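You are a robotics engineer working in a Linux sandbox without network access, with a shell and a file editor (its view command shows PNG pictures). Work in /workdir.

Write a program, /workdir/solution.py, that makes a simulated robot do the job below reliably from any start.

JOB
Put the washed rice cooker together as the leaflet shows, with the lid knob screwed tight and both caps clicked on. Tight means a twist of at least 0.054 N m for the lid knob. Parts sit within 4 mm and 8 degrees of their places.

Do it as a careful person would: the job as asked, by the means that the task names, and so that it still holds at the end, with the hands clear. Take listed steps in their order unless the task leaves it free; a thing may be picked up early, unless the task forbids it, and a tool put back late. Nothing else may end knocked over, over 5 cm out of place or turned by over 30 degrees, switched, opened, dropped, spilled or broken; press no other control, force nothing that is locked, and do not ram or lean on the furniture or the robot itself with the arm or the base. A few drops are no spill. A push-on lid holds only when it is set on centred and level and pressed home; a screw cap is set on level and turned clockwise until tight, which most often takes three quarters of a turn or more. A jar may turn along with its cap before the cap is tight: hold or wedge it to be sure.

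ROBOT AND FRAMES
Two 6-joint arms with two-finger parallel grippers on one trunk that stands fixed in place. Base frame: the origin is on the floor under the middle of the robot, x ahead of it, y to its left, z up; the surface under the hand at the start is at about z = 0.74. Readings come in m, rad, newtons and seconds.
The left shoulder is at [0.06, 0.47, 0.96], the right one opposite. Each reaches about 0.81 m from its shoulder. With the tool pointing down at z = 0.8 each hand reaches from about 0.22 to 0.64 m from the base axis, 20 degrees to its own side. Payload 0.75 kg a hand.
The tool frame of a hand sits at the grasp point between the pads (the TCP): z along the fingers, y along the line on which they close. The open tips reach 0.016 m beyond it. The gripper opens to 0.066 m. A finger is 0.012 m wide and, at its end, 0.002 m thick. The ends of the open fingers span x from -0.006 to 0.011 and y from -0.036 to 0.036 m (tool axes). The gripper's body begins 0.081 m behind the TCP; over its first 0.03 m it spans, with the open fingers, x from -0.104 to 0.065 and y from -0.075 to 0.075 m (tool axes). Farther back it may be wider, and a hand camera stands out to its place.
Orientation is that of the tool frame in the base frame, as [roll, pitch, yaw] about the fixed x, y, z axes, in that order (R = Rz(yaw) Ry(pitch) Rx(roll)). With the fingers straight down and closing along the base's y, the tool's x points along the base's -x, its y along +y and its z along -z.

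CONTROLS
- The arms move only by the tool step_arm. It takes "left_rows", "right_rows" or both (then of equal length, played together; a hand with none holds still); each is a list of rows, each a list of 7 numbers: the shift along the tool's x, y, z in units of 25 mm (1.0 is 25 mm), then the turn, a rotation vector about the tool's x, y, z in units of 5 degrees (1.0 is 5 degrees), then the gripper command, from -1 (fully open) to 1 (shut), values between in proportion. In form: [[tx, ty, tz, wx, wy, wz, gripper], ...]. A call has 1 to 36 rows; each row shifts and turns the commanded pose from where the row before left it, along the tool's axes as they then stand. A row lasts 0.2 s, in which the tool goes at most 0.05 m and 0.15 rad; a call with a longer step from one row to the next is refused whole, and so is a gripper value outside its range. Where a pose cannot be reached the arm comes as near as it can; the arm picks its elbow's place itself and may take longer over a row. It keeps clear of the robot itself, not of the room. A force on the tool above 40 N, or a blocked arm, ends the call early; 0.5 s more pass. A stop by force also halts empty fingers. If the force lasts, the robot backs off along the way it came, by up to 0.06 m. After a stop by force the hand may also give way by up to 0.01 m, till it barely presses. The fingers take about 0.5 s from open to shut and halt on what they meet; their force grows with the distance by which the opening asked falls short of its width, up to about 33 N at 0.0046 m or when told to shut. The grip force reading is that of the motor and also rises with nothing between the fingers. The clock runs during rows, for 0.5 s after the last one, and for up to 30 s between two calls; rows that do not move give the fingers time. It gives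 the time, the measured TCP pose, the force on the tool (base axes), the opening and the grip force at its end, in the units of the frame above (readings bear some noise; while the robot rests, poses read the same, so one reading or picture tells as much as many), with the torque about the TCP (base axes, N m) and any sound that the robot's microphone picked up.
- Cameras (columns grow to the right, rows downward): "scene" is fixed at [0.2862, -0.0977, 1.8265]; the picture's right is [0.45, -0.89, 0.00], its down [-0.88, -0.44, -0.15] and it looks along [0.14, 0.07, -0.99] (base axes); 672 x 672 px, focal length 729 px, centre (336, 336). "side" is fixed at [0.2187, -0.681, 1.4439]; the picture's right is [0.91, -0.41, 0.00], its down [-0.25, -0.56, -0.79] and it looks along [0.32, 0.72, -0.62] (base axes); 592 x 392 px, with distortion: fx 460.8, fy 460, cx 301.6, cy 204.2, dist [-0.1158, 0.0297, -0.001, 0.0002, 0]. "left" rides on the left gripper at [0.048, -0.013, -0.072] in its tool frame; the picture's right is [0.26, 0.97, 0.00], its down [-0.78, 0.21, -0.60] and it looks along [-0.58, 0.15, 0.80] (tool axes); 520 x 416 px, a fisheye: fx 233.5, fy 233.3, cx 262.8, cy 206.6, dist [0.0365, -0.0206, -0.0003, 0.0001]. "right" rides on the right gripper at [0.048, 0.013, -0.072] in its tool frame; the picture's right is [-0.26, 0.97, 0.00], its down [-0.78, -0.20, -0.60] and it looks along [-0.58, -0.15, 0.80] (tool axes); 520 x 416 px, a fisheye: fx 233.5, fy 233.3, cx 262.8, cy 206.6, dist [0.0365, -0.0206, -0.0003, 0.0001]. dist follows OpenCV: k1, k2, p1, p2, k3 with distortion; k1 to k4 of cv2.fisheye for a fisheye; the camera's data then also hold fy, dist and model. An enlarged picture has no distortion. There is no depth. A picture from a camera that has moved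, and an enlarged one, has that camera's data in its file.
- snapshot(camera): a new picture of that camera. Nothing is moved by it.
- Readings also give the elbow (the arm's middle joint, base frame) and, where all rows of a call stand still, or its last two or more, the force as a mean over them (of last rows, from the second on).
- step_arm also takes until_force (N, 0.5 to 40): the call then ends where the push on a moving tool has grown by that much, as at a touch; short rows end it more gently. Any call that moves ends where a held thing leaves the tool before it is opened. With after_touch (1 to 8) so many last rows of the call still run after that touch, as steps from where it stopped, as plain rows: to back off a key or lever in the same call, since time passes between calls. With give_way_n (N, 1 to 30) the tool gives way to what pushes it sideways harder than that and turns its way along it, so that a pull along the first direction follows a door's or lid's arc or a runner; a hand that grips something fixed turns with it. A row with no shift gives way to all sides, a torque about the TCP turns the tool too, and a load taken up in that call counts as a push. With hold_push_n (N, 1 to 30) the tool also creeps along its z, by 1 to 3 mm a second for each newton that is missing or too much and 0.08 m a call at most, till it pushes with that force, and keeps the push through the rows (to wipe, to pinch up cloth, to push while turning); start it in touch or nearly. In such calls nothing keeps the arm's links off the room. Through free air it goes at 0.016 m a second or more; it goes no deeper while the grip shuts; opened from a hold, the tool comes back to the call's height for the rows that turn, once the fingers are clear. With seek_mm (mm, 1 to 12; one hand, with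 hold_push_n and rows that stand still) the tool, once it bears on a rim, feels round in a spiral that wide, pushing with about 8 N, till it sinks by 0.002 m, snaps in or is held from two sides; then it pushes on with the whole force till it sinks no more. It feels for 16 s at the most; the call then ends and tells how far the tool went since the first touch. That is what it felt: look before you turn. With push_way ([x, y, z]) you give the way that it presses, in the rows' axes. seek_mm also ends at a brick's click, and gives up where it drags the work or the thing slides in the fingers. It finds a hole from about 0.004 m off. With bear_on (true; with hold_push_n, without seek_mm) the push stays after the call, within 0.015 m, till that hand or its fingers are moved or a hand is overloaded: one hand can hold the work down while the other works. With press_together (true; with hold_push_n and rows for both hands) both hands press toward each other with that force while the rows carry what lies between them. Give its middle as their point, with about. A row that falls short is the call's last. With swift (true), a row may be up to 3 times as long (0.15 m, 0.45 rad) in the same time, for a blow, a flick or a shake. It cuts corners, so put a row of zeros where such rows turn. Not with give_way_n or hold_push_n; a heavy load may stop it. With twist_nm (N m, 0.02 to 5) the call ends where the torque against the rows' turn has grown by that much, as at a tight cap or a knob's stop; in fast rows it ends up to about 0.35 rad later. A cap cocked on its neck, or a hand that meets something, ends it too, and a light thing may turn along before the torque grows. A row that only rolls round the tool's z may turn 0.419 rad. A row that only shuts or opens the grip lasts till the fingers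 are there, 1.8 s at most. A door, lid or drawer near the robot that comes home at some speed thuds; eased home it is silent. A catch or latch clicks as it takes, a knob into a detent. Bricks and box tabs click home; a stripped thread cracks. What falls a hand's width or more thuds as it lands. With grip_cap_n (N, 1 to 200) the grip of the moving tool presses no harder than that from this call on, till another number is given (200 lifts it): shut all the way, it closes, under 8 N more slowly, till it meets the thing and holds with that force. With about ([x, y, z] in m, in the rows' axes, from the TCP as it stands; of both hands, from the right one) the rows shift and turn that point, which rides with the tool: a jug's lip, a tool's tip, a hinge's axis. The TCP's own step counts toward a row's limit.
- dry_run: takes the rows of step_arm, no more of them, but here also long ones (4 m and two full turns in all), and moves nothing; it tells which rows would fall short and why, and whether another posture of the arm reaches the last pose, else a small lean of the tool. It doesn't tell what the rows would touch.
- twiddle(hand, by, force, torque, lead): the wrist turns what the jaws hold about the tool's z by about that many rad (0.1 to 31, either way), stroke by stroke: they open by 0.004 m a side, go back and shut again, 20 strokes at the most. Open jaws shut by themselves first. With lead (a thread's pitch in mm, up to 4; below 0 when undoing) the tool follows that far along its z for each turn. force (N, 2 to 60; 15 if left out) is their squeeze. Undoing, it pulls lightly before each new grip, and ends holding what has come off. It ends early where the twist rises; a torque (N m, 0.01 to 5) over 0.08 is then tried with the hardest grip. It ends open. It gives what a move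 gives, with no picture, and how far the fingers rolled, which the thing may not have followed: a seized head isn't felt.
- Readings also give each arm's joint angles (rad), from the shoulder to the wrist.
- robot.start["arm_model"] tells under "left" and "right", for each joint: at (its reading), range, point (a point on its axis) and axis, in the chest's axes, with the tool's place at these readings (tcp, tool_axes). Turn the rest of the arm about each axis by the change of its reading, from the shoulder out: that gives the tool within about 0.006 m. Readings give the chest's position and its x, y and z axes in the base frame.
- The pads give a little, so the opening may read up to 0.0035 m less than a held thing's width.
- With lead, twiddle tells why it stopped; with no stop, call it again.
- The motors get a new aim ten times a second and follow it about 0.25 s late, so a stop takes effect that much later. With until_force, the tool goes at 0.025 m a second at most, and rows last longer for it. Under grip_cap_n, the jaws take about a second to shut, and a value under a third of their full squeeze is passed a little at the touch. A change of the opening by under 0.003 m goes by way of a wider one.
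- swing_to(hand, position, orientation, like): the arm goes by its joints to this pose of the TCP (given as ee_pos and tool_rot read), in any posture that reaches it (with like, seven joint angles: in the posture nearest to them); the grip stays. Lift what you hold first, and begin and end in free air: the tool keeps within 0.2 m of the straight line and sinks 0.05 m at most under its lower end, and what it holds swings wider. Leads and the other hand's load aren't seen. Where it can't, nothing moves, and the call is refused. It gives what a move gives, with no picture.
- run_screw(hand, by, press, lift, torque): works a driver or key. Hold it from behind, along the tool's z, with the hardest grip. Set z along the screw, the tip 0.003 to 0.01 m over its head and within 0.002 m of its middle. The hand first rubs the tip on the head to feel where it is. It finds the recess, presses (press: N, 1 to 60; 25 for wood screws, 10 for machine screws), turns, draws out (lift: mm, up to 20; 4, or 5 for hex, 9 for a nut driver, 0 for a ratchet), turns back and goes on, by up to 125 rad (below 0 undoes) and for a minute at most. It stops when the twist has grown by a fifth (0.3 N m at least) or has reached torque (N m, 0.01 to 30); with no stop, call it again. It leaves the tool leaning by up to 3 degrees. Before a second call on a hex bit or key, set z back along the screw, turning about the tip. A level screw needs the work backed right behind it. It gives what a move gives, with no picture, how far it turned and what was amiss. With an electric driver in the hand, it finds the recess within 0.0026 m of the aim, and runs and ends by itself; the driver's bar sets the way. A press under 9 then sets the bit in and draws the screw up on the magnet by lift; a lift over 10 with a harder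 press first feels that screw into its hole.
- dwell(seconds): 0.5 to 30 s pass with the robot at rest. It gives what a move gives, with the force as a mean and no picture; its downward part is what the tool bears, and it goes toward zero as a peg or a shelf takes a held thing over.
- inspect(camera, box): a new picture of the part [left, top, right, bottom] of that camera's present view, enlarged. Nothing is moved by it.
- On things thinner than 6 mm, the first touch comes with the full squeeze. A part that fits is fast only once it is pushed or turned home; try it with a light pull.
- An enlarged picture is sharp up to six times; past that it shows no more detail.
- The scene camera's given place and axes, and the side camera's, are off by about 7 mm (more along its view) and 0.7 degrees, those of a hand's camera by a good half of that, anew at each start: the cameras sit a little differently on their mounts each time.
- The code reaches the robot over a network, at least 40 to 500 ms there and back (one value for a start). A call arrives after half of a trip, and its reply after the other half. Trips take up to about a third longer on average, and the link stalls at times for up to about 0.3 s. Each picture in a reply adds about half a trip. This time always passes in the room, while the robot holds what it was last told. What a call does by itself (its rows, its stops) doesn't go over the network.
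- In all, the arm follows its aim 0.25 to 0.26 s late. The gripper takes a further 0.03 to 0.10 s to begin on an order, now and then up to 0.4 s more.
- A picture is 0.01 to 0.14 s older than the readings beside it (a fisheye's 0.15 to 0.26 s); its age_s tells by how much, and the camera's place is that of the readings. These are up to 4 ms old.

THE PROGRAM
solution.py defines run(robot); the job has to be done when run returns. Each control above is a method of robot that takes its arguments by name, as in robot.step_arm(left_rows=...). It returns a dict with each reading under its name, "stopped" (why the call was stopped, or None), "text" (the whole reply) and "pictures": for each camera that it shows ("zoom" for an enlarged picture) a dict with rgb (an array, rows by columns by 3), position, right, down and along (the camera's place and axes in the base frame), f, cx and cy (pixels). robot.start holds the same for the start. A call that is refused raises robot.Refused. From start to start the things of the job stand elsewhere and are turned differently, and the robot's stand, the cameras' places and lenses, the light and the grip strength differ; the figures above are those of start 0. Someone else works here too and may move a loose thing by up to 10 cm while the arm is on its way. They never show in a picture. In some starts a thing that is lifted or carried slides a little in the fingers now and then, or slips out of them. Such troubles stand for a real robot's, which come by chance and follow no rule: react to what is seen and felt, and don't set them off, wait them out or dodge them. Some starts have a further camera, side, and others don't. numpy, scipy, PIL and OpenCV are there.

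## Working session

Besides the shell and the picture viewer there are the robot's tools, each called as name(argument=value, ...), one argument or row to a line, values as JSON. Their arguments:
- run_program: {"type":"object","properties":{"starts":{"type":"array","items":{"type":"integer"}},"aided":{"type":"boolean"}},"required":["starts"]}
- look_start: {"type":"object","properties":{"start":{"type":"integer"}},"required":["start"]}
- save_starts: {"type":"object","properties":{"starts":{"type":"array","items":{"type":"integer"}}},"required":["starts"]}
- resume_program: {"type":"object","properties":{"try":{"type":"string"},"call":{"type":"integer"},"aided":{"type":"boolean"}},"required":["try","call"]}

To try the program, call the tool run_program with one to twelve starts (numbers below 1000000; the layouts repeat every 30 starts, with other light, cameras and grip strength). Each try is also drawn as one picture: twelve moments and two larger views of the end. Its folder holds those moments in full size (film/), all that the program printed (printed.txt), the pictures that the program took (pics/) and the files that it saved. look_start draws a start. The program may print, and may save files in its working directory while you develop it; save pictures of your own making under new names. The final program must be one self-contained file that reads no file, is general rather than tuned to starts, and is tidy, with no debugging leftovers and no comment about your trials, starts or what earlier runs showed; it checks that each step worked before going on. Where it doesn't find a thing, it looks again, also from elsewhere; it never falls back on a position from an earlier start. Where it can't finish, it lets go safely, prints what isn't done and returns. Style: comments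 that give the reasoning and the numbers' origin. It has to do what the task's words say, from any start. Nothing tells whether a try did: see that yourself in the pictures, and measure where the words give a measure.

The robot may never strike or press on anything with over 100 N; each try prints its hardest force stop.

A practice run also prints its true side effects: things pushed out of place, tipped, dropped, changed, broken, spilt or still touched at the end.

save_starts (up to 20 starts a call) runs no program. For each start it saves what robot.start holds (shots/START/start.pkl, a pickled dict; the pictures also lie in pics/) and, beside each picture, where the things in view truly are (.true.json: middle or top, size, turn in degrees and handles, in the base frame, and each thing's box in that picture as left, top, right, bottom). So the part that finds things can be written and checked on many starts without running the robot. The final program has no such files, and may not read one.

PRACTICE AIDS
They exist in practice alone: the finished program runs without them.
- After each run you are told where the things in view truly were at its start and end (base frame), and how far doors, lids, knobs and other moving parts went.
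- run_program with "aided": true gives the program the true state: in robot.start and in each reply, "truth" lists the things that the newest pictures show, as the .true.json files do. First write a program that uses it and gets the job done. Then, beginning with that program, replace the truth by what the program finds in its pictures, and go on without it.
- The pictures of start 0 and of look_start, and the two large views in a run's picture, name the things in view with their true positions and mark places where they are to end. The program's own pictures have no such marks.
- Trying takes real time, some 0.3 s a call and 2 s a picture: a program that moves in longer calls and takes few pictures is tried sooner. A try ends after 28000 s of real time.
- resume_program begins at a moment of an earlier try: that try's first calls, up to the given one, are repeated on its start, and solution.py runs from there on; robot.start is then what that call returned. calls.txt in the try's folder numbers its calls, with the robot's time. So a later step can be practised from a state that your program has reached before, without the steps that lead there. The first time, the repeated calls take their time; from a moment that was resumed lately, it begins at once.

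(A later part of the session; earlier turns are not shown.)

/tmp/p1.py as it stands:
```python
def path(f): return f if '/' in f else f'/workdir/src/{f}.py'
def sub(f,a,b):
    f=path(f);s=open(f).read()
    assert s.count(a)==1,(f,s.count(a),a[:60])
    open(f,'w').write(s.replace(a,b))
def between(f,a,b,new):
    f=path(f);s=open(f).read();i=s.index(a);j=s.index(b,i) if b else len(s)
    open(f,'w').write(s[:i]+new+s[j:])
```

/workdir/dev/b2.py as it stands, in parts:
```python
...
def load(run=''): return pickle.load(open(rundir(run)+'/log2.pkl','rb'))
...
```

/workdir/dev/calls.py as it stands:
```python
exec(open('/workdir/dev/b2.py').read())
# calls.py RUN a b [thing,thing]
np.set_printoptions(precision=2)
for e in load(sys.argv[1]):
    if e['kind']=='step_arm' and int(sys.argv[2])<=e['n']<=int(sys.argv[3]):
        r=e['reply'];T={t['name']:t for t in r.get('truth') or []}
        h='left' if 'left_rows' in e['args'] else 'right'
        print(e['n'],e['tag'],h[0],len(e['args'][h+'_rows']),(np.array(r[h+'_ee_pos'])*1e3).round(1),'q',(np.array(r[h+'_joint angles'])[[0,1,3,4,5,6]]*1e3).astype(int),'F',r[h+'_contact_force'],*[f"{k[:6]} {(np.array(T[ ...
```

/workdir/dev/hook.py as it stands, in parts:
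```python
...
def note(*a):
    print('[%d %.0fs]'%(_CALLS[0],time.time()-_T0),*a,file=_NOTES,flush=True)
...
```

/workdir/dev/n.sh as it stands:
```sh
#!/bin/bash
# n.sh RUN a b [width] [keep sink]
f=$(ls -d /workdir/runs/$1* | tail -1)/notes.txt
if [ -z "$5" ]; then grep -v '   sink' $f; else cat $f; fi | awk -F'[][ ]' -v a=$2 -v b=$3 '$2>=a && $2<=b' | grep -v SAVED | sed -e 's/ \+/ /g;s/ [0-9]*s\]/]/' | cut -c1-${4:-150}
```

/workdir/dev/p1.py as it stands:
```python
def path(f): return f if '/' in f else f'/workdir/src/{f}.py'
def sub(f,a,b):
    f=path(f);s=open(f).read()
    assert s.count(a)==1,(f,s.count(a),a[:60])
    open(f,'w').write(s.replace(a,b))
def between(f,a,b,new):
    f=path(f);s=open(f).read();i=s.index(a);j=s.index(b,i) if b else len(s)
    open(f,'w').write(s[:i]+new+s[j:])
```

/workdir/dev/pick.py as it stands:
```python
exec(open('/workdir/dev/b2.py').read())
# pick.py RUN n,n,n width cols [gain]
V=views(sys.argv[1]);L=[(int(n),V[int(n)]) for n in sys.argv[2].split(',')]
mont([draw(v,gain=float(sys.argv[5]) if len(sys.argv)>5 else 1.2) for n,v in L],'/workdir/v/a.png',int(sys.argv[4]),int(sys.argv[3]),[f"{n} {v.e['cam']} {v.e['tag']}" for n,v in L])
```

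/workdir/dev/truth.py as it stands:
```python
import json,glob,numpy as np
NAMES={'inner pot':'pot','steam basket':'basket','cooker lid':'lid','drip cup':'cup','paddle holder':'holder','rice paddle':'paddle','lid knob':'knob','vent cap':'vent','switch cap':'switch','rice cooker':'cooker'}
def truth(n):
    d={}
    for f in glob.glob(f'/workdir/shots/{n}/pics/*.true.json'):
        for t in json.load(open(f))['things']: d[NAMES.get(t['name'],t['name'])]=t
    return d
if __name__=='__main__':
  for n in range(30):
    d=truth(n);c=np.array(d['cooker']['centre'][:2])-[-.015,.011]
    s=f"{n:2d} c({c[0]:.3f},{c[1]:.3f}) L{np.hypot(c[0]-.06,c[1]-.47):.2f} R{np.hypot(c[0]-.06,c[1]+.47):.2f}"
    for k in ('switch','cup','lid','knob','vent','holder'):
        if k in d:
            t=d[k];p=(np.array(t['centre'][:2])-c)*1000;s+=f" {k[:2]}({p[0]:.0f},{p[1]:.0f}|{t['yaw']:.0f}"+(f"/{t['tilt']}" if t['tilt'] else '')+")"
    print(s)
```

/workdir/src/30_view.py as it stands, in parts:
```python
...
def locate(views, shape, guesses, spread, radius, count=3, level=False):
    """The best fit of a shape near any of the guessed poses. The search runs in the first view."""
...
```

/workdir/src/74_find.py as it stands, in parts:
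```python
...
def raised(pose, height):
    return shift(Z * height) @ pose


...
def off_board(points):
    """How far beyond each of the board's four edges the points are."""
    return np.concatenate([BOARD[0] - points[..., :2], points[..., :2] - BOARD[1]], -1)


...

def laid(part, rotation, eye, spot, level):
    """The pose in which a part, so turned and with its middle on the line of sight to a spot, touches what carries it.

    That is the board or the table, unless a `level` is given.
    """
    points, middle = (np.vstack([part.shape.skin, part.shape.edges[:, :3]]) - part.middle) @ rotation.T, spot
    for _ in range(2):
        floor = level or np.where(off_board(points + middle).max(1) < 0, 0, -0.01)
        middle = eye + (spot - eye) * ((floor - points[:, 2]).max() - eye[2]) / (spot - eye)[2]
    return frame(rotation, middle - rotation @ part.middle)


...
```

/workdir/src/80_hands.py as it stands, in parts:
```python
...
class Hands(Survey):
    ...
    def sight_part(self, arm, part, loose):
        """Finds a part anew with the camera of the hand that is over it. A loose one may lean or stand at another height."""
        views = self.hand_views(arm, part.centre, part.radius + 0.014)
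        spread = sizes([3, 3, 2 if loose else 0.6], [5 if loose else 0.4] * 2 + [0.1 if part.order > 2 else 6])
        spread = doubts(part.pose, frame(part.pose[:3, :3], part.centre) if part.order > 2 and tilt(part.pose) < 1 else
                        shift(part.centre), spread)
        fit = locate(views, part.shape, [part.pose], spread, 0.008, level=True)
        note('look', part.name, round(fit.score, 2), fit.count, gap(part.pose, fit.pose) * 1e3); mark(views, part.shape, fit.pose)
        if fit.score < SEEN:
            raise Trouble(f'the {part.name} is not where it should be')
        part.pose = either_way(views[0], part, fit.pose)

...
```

```bash
cd /workdir && python3 dev/pick.py 039_start97 499,517,523,533,545,547 330 6 1.3; python3 dev/calls.py 039_start97 512 547 "vent cap" | sed -e 's/q \[.*\] F/F/' | awk 'NR%3==1' | cut -c1-130;  bash dev/n.sh 039_start99 775 792 130 | head; grep "look\|check" runs/039_start97/notes.txt | grep "vent cap\|paddle" | sed -e 's/ \+/ /g;s/ [0-9]*s\]/]/' | cut -c1-100
```

```text
512 screw l 3 [563.2  57.7 917.3] F [1.0, -0.6, 1.0] vent c [ 324 -239  747] y110 t0 
516 pick r 19 [ 322.3 -237.6  812.9] F [0.7, 2.4, 2.1] vent c [ 324 -239  747] y110 t0 
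520 pick r 18 [ 300.2 -450.1 1059.6] F [1.8, 1.4, 2.5] vent c [ 324 -239  747] y110 t0 
527 pick r 8 [ 323.3 -237.5  852.6] F [-0.8, -1.7, -2.8] vent c [ 324 -239  747] y110 t0 
534 pick r 7 [ 325.4 -234.7  786.4] F [0.4, 2.0, 0.8] vent c [ 324 -239  747] y110 t0 
537 pick r 3 [ 325.8 -231.3  768.6] F [-0.2, 0.3, 0.3] vent c [ 324 -239  747] y110 t0 
540 pick r 2 [ 326.6 -231.7  769.4] F [-1.8, -2.3, 1.4] vent c [ 318 -242  747] y112 t0 
546 pick r 20 [ 320.  -248.5  799.5] F [2.1, -0.3, 2.1] vent c [ 318 -242  747] y112 t0 
[778] lid 0.61 0.51
[778] TURNED [ -7.5 -5.9 1093.3 1.7] centre [-0.1 -1.2]
[778] truth lid knob [566. 53. 908.] y80.0 t0; cooker li [566. 53. 889.] y-88.0 t0; steam bas [567. 53. 867.] y155.0 t0; inner pot
[778] FIT vent cap True {'lid knob', 'vent cap', 'switch cap'}
[778] truth vent cap vent cap [604. 54. 900.] y151.0 t0; rice cook [551. 65. 802.] y-90.0 t0;
[779] cooker 0.62 [ 0.2 -0.1 -0. -0. -0. -3.1]
[780] check paddle holder 0.49 [ 0. -0. -0. -0.8 -0.9 -0. ]
[780] ===== paddle holder Rw56:52@89>37@-45 Rw56:37@135>37@89
[782] look paddle holder 0.15 419 [-0.6 -1.8 0.2 2.9 -0.2 14.3]
[782] TROUBLE the paddle holder is not where it should be
[499] check vent cap 0.44 [-0. -0. -0. 0.4 1.1 -0. ]
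[517] look vent cap 0.21 84 [ 2.4 10.2 -0.8 4.2 0.1 -0. ]
[525] look vent cap 0.19 85 [ 3.1 10.7 -0.4 4.3 -0.6 -0. ]
[533] look vent cap 0.25 80 [ 2.7 -2. -0.2 1.3 -5.4 -0. ]
[547] look vent cap 0.65 79 [ 0.8 -1.3 -0.2 -4.1 2.6 0. ]
[571] look vent cap 0.61 77 [ 0.4 0. -0.6 39.1 -1.7 -0. ]
[697] check paddle holder 0.57 [ 0.2 -0.1 -0. -0.2 -0.6 -0.1]
[700] look paddle holder 0.59 457 [ 1. -0.2 -0.2 -0.2 3.2 2.6]
[746] look paddle holder 0.47 423 [ 0.1 -2.3 0.2 -19.9 6.4 -1.9]
[749] check paddle 0.43 [ 0.5 -0.6 -0. -2.2 1.2 -13.7]
[751] look paddle 0.34 179 [ -2.1 -5.2 0.3 -31.2 24.9 -0.8]
[777] look paddle 0.51 99 [ -1.1 -0.7 1. 31.6 -5.2 -11.3]
[783] check vent cap 0.48 [ 0. 0.2 -0. -0.4 -0.1 0. ]
[784] check paddle holder 0.38 [-0.8 0. -0. 3.1 -2.7 -2.4]
[785] check paddle 0.33 [ -1.2 -2.3 0. 6.8 1.2 -15.7]
```

View /workdir/v/a.png

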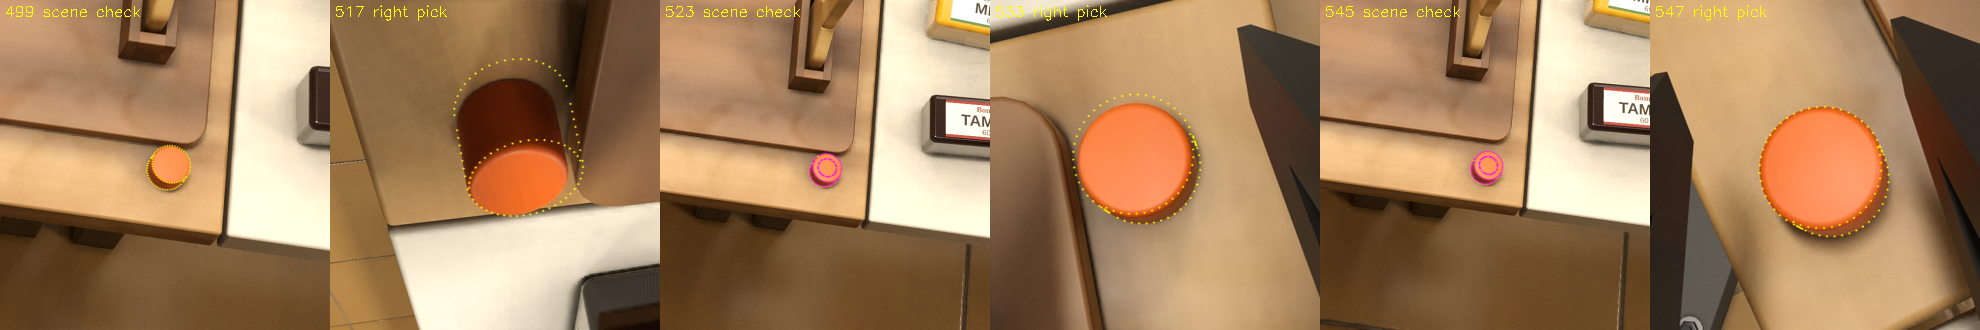

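```bash
cd /workdir && python3 - <<'E'
exec(open('/tmp/p1.py').read())
sub('74_find',"def laid(part, rotation, eye, spot, level):","def laid(part, rotation, eye, spot, level, leaning):")
sub('74_find',"    That is the board or the table, unless a `level` is given.\n","    That is the board or the table, whichever is under its middle, or both if it leans; or else a given `level`.\n")
sub('74_find',"off_board(points + middle).max(1) < 0","off_board(points * leaning + middle).max(1) < 0")
sub('74_find',"laid(part, rotation, eye, spot, level)\n","laid(part, rotation, eye, spot, level, lean > 0)\n")
sub('80_hands',"""        note('look', part.name""","""        if fit.score < PLAIN:  # from above, the step from the board to the table is easily mistaken
            other = locate(views, part.shape, [raised(part.pose, step) for step in (-0.01, 0.01)], spread, 0.012, level=True)
            fit = other if other.score > fit.score + 0.12 else fit
        note('look', part.name""")
E
python3 dev/pick.py 039_start99 780,782,788,790 400 4 1.3; bash dev/n.sh 039_start99 783 792 130 | head -5
```

```text
[786] cooker 0.62 [ 0.2 -0.1 -0. -0. -0. -3.1]
[788] search paddle holder [ -50. -330. 25.2] 0.49
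[788] ===== paddle holder Rw56:44@89>45@-45 Rw56:37@135>37@89
[790] look paddle holder 0.41 326 [-0.4 1.2 -0.8 6.3 -1.6 -6.4]
```

View /workdir/v/a.png

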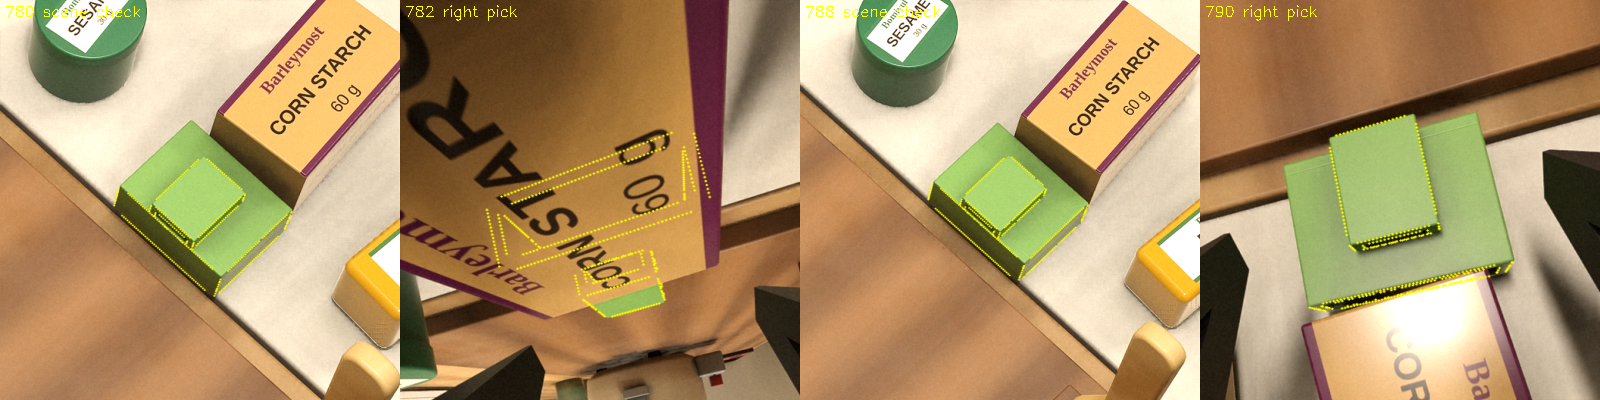

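```bash
cd /workdir && python3 - <<'E'
import json,os,numpy as np,collections
D=collections.defaultdict(list)
job={'inner pot','steam basket','cooker lid','drip cup','paddle holder','rice paddle','lid knob','vent cap','switch cap','rice cooker','walnut board'}
for n in sorted(int(d) for d in os.listdir('shots')):
    T={}
    for c in ('scene','side','left','right'): T.update({t['name']:t for t in json.load(open(f'shots/{n}/pics/000_{c}.true.json'))['things']})
    if 'rice cooker' not in T: continue
    c=np.array(T['rice cooker']['centre'][:2])+[.015,-.011]
    for k,t in T.items():
        if k not in job and 'foot_top_z' in t: D[k].append([*(np.array(t['centre'][:2])-c),*t['size'][:2],t['foot_top_z'][1]-.75])
for k,v in D.items():
    v=np.array(v)*1e3
    if abs(v[:,1]).min()<520 and v[:,0].min()<300: print(k,len(v),'x',v[:,0].min().round(),v[:,0].max().round(),'y',v[:,1].min().round(),v[:,1].max().round(),'size',v[0,2:4],'top',v[:,4].max().round())
E
cat dev/sim.py
```

```text
tamari flask 78 x -200.0 -200.0 y -409.0 -409.0 size [108.  33.] top 23.0
mirin flask 78 x -125.0 -125.0 y -409.0 -409.0 size [108.  33.] top 23.0
starch packet 63 x -45.0 -45.0 y -407.0 -407.0 size [75. 45.] top 26.0
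sesame tin 51 x 40.0 40.0 y -364.0 -364.0 size [45. 45.] top 28.0
ginger tin 19 x 45.0 45.0 y -444.0 -444.0 size [43. 43.] top 30.0
green teacup 13 x 158.0 158.0 y 135.0 135.0 size [58. 57.] top 56.0
white cruet 10 x 150.0 150.0 y 215.0 215.0 size [44. 44.] top 66.0
dinner tray 6 x -122.0 -122.0 y 480.0 480.0 size [290. 210.] top 8.0
exec(open('/workdir/dev/b2.py').read())
from truth import truth
LONG={'pot':'inner pot','basket':'steam basket','lid':'lid','cup':'drip cup','holder':'paddle holder','paddle':'paddle','knob':'lid knob','vent':'vent cap','switch':'switch cap'}
PARTS=make_parts()
def true_pose(part,t,c):
    R=turns(Z,(t['yaw']+90)*DEG);tl=t['tilt']*DEG
    if t['tilt']==90: R=R@turn((X if part.name=='paddle holder' else Y)*tl)
    elif t['tilt']>5: R=turn(Y*tl*(1 if part.name=='lid' else -1))@R
    return frame(R,np.array(t['centre'])-c-R@part.middle)
def layout(n):
    d=truth(n);c=np.r_[np.array(d['cooker']['centre'][:2])-[-.015,.011],.75]
    ce=Cell(Fake(pickle.load(open(f'/workdir/shots/{n}/start.pkl','rb'))))
    for a in ce.arms: a.base=shift(-c);a.set_errors(a.errors)
    for p in PARTS:
        k=[k for k in LONG if LONG[k]==p.name][0];ce.things[p.name]=p.at(true_pose(p,d[k],c))
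    ce.things['stand']=Thing('stand',stand_shape(),shift([-.16,-.276,0]))
    ce.things['trunk']=Thing('trunk', Shape().block(cuboid(-200, 195, -700, 700, 500, 820), spacing=0),ce.arms[0].base)
    return ce
def desc(m):
    f=lambda T:'%d@%d'%((np.pi-tilt(T))/DEG,heading(T[:3,2])/DEG)
    return f"{m.arm.name[0].upper()}w{m.width*1e3:.0f}:{f(m.pick)}>{f(m.drop)}({m.cost:.0f})"
if __name__=='__main__':
    print([(p.name,p.grasps.shape[:2]) for p in PARTS])
    for n in [int(a) for a in sys.argv[1:]] or range(30):
        ce=layout(n);s=f'{n}';t=time.time()
        for p in PARTS:
            p=ce.things[p.name];ms=plan(ce.arms,p,ce.obstacles(p.name),shift(Z*p.proud)@p.home);s+=f' |{p.name.split()[-1][:3]} '+(' '.join(desc(m) for m in ms) or 'NONE');p.pose=p.home
        print(s,'%.0fs'%(time.time()-t),flush=True)
```

```bash
cd /workdir; ls; wc -l src/*.py; cat dev/build.py; cat dev/hook.py; cat exp/full.py
```

```text
__pycache__
bak
dev
exp
pics
runs
shots
solution.py
src
start0
t1.py
t2.py
t3.py
t4.py
t5.py
t6.py
t7.py
t8.py
t9.py
v
   101 src/10_math.py
   165 src/20_shape.py
   223 src/30_view.py
   346 src/40_arm.py
    75 src/50_things.py
    66 src/55_room.py
   151 src/60_cell.py
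   198 src/70_plan.py
   148 src/74_find.py
   232 src/75_survey.py
   285 src/80_hands.py
   200 src/90_job.py
  2190 total
import sys,glob
src=''.join(open(f).read() for f in sorted(glob.glob('/workdir/src/*.py')))
if len(sys.argv)>1: src+='\n\n'+open('/workdir/dev/hook.py').read()+open(sys.argv[1]).read()
open('/workdir/solution.py','w').write(src)
import pickle,time,sys,traceback,copy
np.set_printoptions(precision=1,suppress=True,linewidth=170)
LOG=[];_T0=time.time();_NOTES=open('notes.txt','w');_CALLS=[0]
def note(*a):
    print('[%d %.0fs]'%(_CALLS[0],time.time()-_T0),*a,file=_NOTES,flush=True)
_view=Arm.view
def _v(self,box=None):
    v=_view(self,box);LOG.append(dict(kind='view',cam=self.name,n=_CALLS[0],rgb=v.rgb,lens={k:getattr(v,k) for k in('size','focal','centre','fisheye','dist','pose')},tool=v.tool,creep=v.tool[:3,3]-self.pose()[:3,3],width=self.width,joints=self.joints,tag=TAG[0]));return v
Arm.view=_v
_sview=Cell.scene_view
def _s(self,*a,**k):
    v=_sview(self,*a,**k)
    if v: LOG.append(dict(kind='view',cam='scene',n=_CALLS[0],rgb=v.rgb,lens={k:getattr(v,k) for k in('size','focal','centre','fisheye','dist','pose')},tag=TAG[0]))
    return v
Cell.scene_view=_s
TAG=['']
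class Spy:
    def __init__(s,r): s.r=r;s.start=r.start;s.Refused=r.Refused;s.truth={t['name']:t for t in r.start.get('truth',[])}
    def __getattr__(s,k):
        def f(**a):
            _CALLS[0]+=1;r=getattr(s.r,k)(**a)
            for t in r.get('truth') or []: s.truth[t['name']]=t
            if k not in('snapshot','inspect'):
                LOG.append(dict(kind=k,n=_CALLS[0],args=a,reply={x:y for x,y in r.items() if x!='pictures'},tag=TAG[0]))
                extra=[l for l in r['text'].split('\n') if not l.startswith(('stops so far','time','left_','right_','chest','left joints','right joints','stops so far'))]
                extra=[l for l in extra if l]
                if extra or r['stopped']: note('   >>',r['stopped'],'|'.join(extra)[:400])
            return r
        return f
def mark(views,shape,pose):
    for v in views:
        for e in LOG[::-1]:
            if e['kind']=='view' and e['rgb'] is v.rgb: e.setdefault('marks',[]).append(v.edges(shape,pose)[2]);break
def save_state(c,name,**more):
    plain=lambda o:{k:v for k,v in o.__dict__.items() if isinstance(v,(np.ndarray,float,int,str,set))or k=='sightings'}
    pickle.dump(dict(objs=[plain(o) for o in [c]+c.arms],things={k:t.pose for k,t in c.things.items()},flat={p.name:p.lies_flat for p in c.parts},start=START[0],more=more),open(name,'wb'))
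    note('SAVED',name,'after call',_CALLS[0])
def load_state(robot,name,cls=None):
    d=pickle.load(open(name,'rb'));now=robot.start;robot.start=START[0]=d['start']
    c=(cls or Job)(robot);robot.start=now
    for o,x in zip([c]+c.arms,d['objs']): o.__dict__.update(x)
    c.scene_lens.pose=c.scene_fix@c.scene_given;c.things.pop('unknown',0)
    c.things['stand']=Thing('stand',stand_shape());c.things['trunk']=Thing('trunk', Shape().block(cuboid(-200, 195, -700, 700, 500, 820), spacing=0))
    for k,p in d['things'].items():
        if k in c.things: c.things[k].pose=p
    if 'stand' not in d['things']: del c.things['stand']
    for a in c.arms: a.take_reading(now)
    for p in c.parts: p.lies_flat=d.get('flat',{}).get(p.name,True)
    for a in c.arms: a.heard=''
    c.more=d['more'];return c
START=[None]
_run=run
def run(robot):
    robot=Spy(robot)
    if 'arm_model' in robot.start and 'scene' in robot.start.get('pictures',{}): pickle.dump(robot.start,open('start.pkl','wb'));START[0]=robot.start
    try: experiment(robot)
    except Exception: note(traceback.format_exc())
    finally: note('end');pickle.dump(LOG,open('log2.pkl','wb'))
TN={'lid':'cooker lid','paddle':'rice paddle'}
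def set_truth(c,robot,parts):
    T=robot.truth;ck=np.r_[np.array(T['rice cooker']['centre'][:2])-[-.015,.011],.75];c.things.pop('unknown',0)
    for part in parts:
        t=T[TN.get(part.name,part.name)]
        R=turns(Z,(t['yaw']+90)*DEG);tl=t['tilt']*DEG
        if t['tilt']==90: R=R@turn((X if part.name=='paddle holder' else Y)*tl)
        elif t['tilt']>5: R=turn(Y*tl*(1 if part.name=='lid' else -1))@R
        part.pose=frame(R,np.array(t['centre'])-ck-R@part.middle);c.things[part.name]=part;part.lies_flat=t['tilt'] in(0,90) and t['centre'][2]<.80
    c.things['stand']=Thing('stand',stand_shape(),shift([-.16,-.276,0]));c.things['trunk']=Thing('trunk', Shape().block(cuboid(-200, 195, -700, 700, 500, 820), spacing=0),c.arms[0].base)
def begin(robot):
    c=Job(robot)
    for a in c.arms: a.follow([c.rest_joints(a)])
    c.find_cooker(.09)
    for a in c.arms:
        c.calibrate(a);c.travel(a,c.rest_joints(a))
    return c

def st(a,tag=''):
    r=a.reply;T=a.pose();f=r.get(a.name+'_mean force',r[a.name+'_contact_force'])
    note(tag,'pad',carry(T,PAD)*1e3,'w %.1f gf %.0f'%(a.width*1e3,r[a.name+'_grasp_force']),'F',np.array(f),'M',np.array(r[a.name+'_ft_torque'])*100)
def desc(m):
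    f=lambda T:'%d@%d'%((np.pi-tilt(T))/DEG,heading(T[:3,2])/DEG)
    return f"{m.arm.name[0].upper()}w{m.width*1e3:.0f}:{f(m.pick)}>{f(m.drop)}"
def up(T,h): return shift(Z*h)@T

def tr(c,tag=''):
    T=c.robot.truth
    if T: note('   truth',tag,*[f"{k[:9]} {np.array(T[k]['centre'])*1e3} y{T[k]['yaw']} t{T[k]['tilt']};" for k in ([TN.get(tag,tag)] if tag else ['lid knob','cooker lid','steam basket','inner pot'])+['rice cooker'] if k in T])
def experiment(robot): _run(robot)
```

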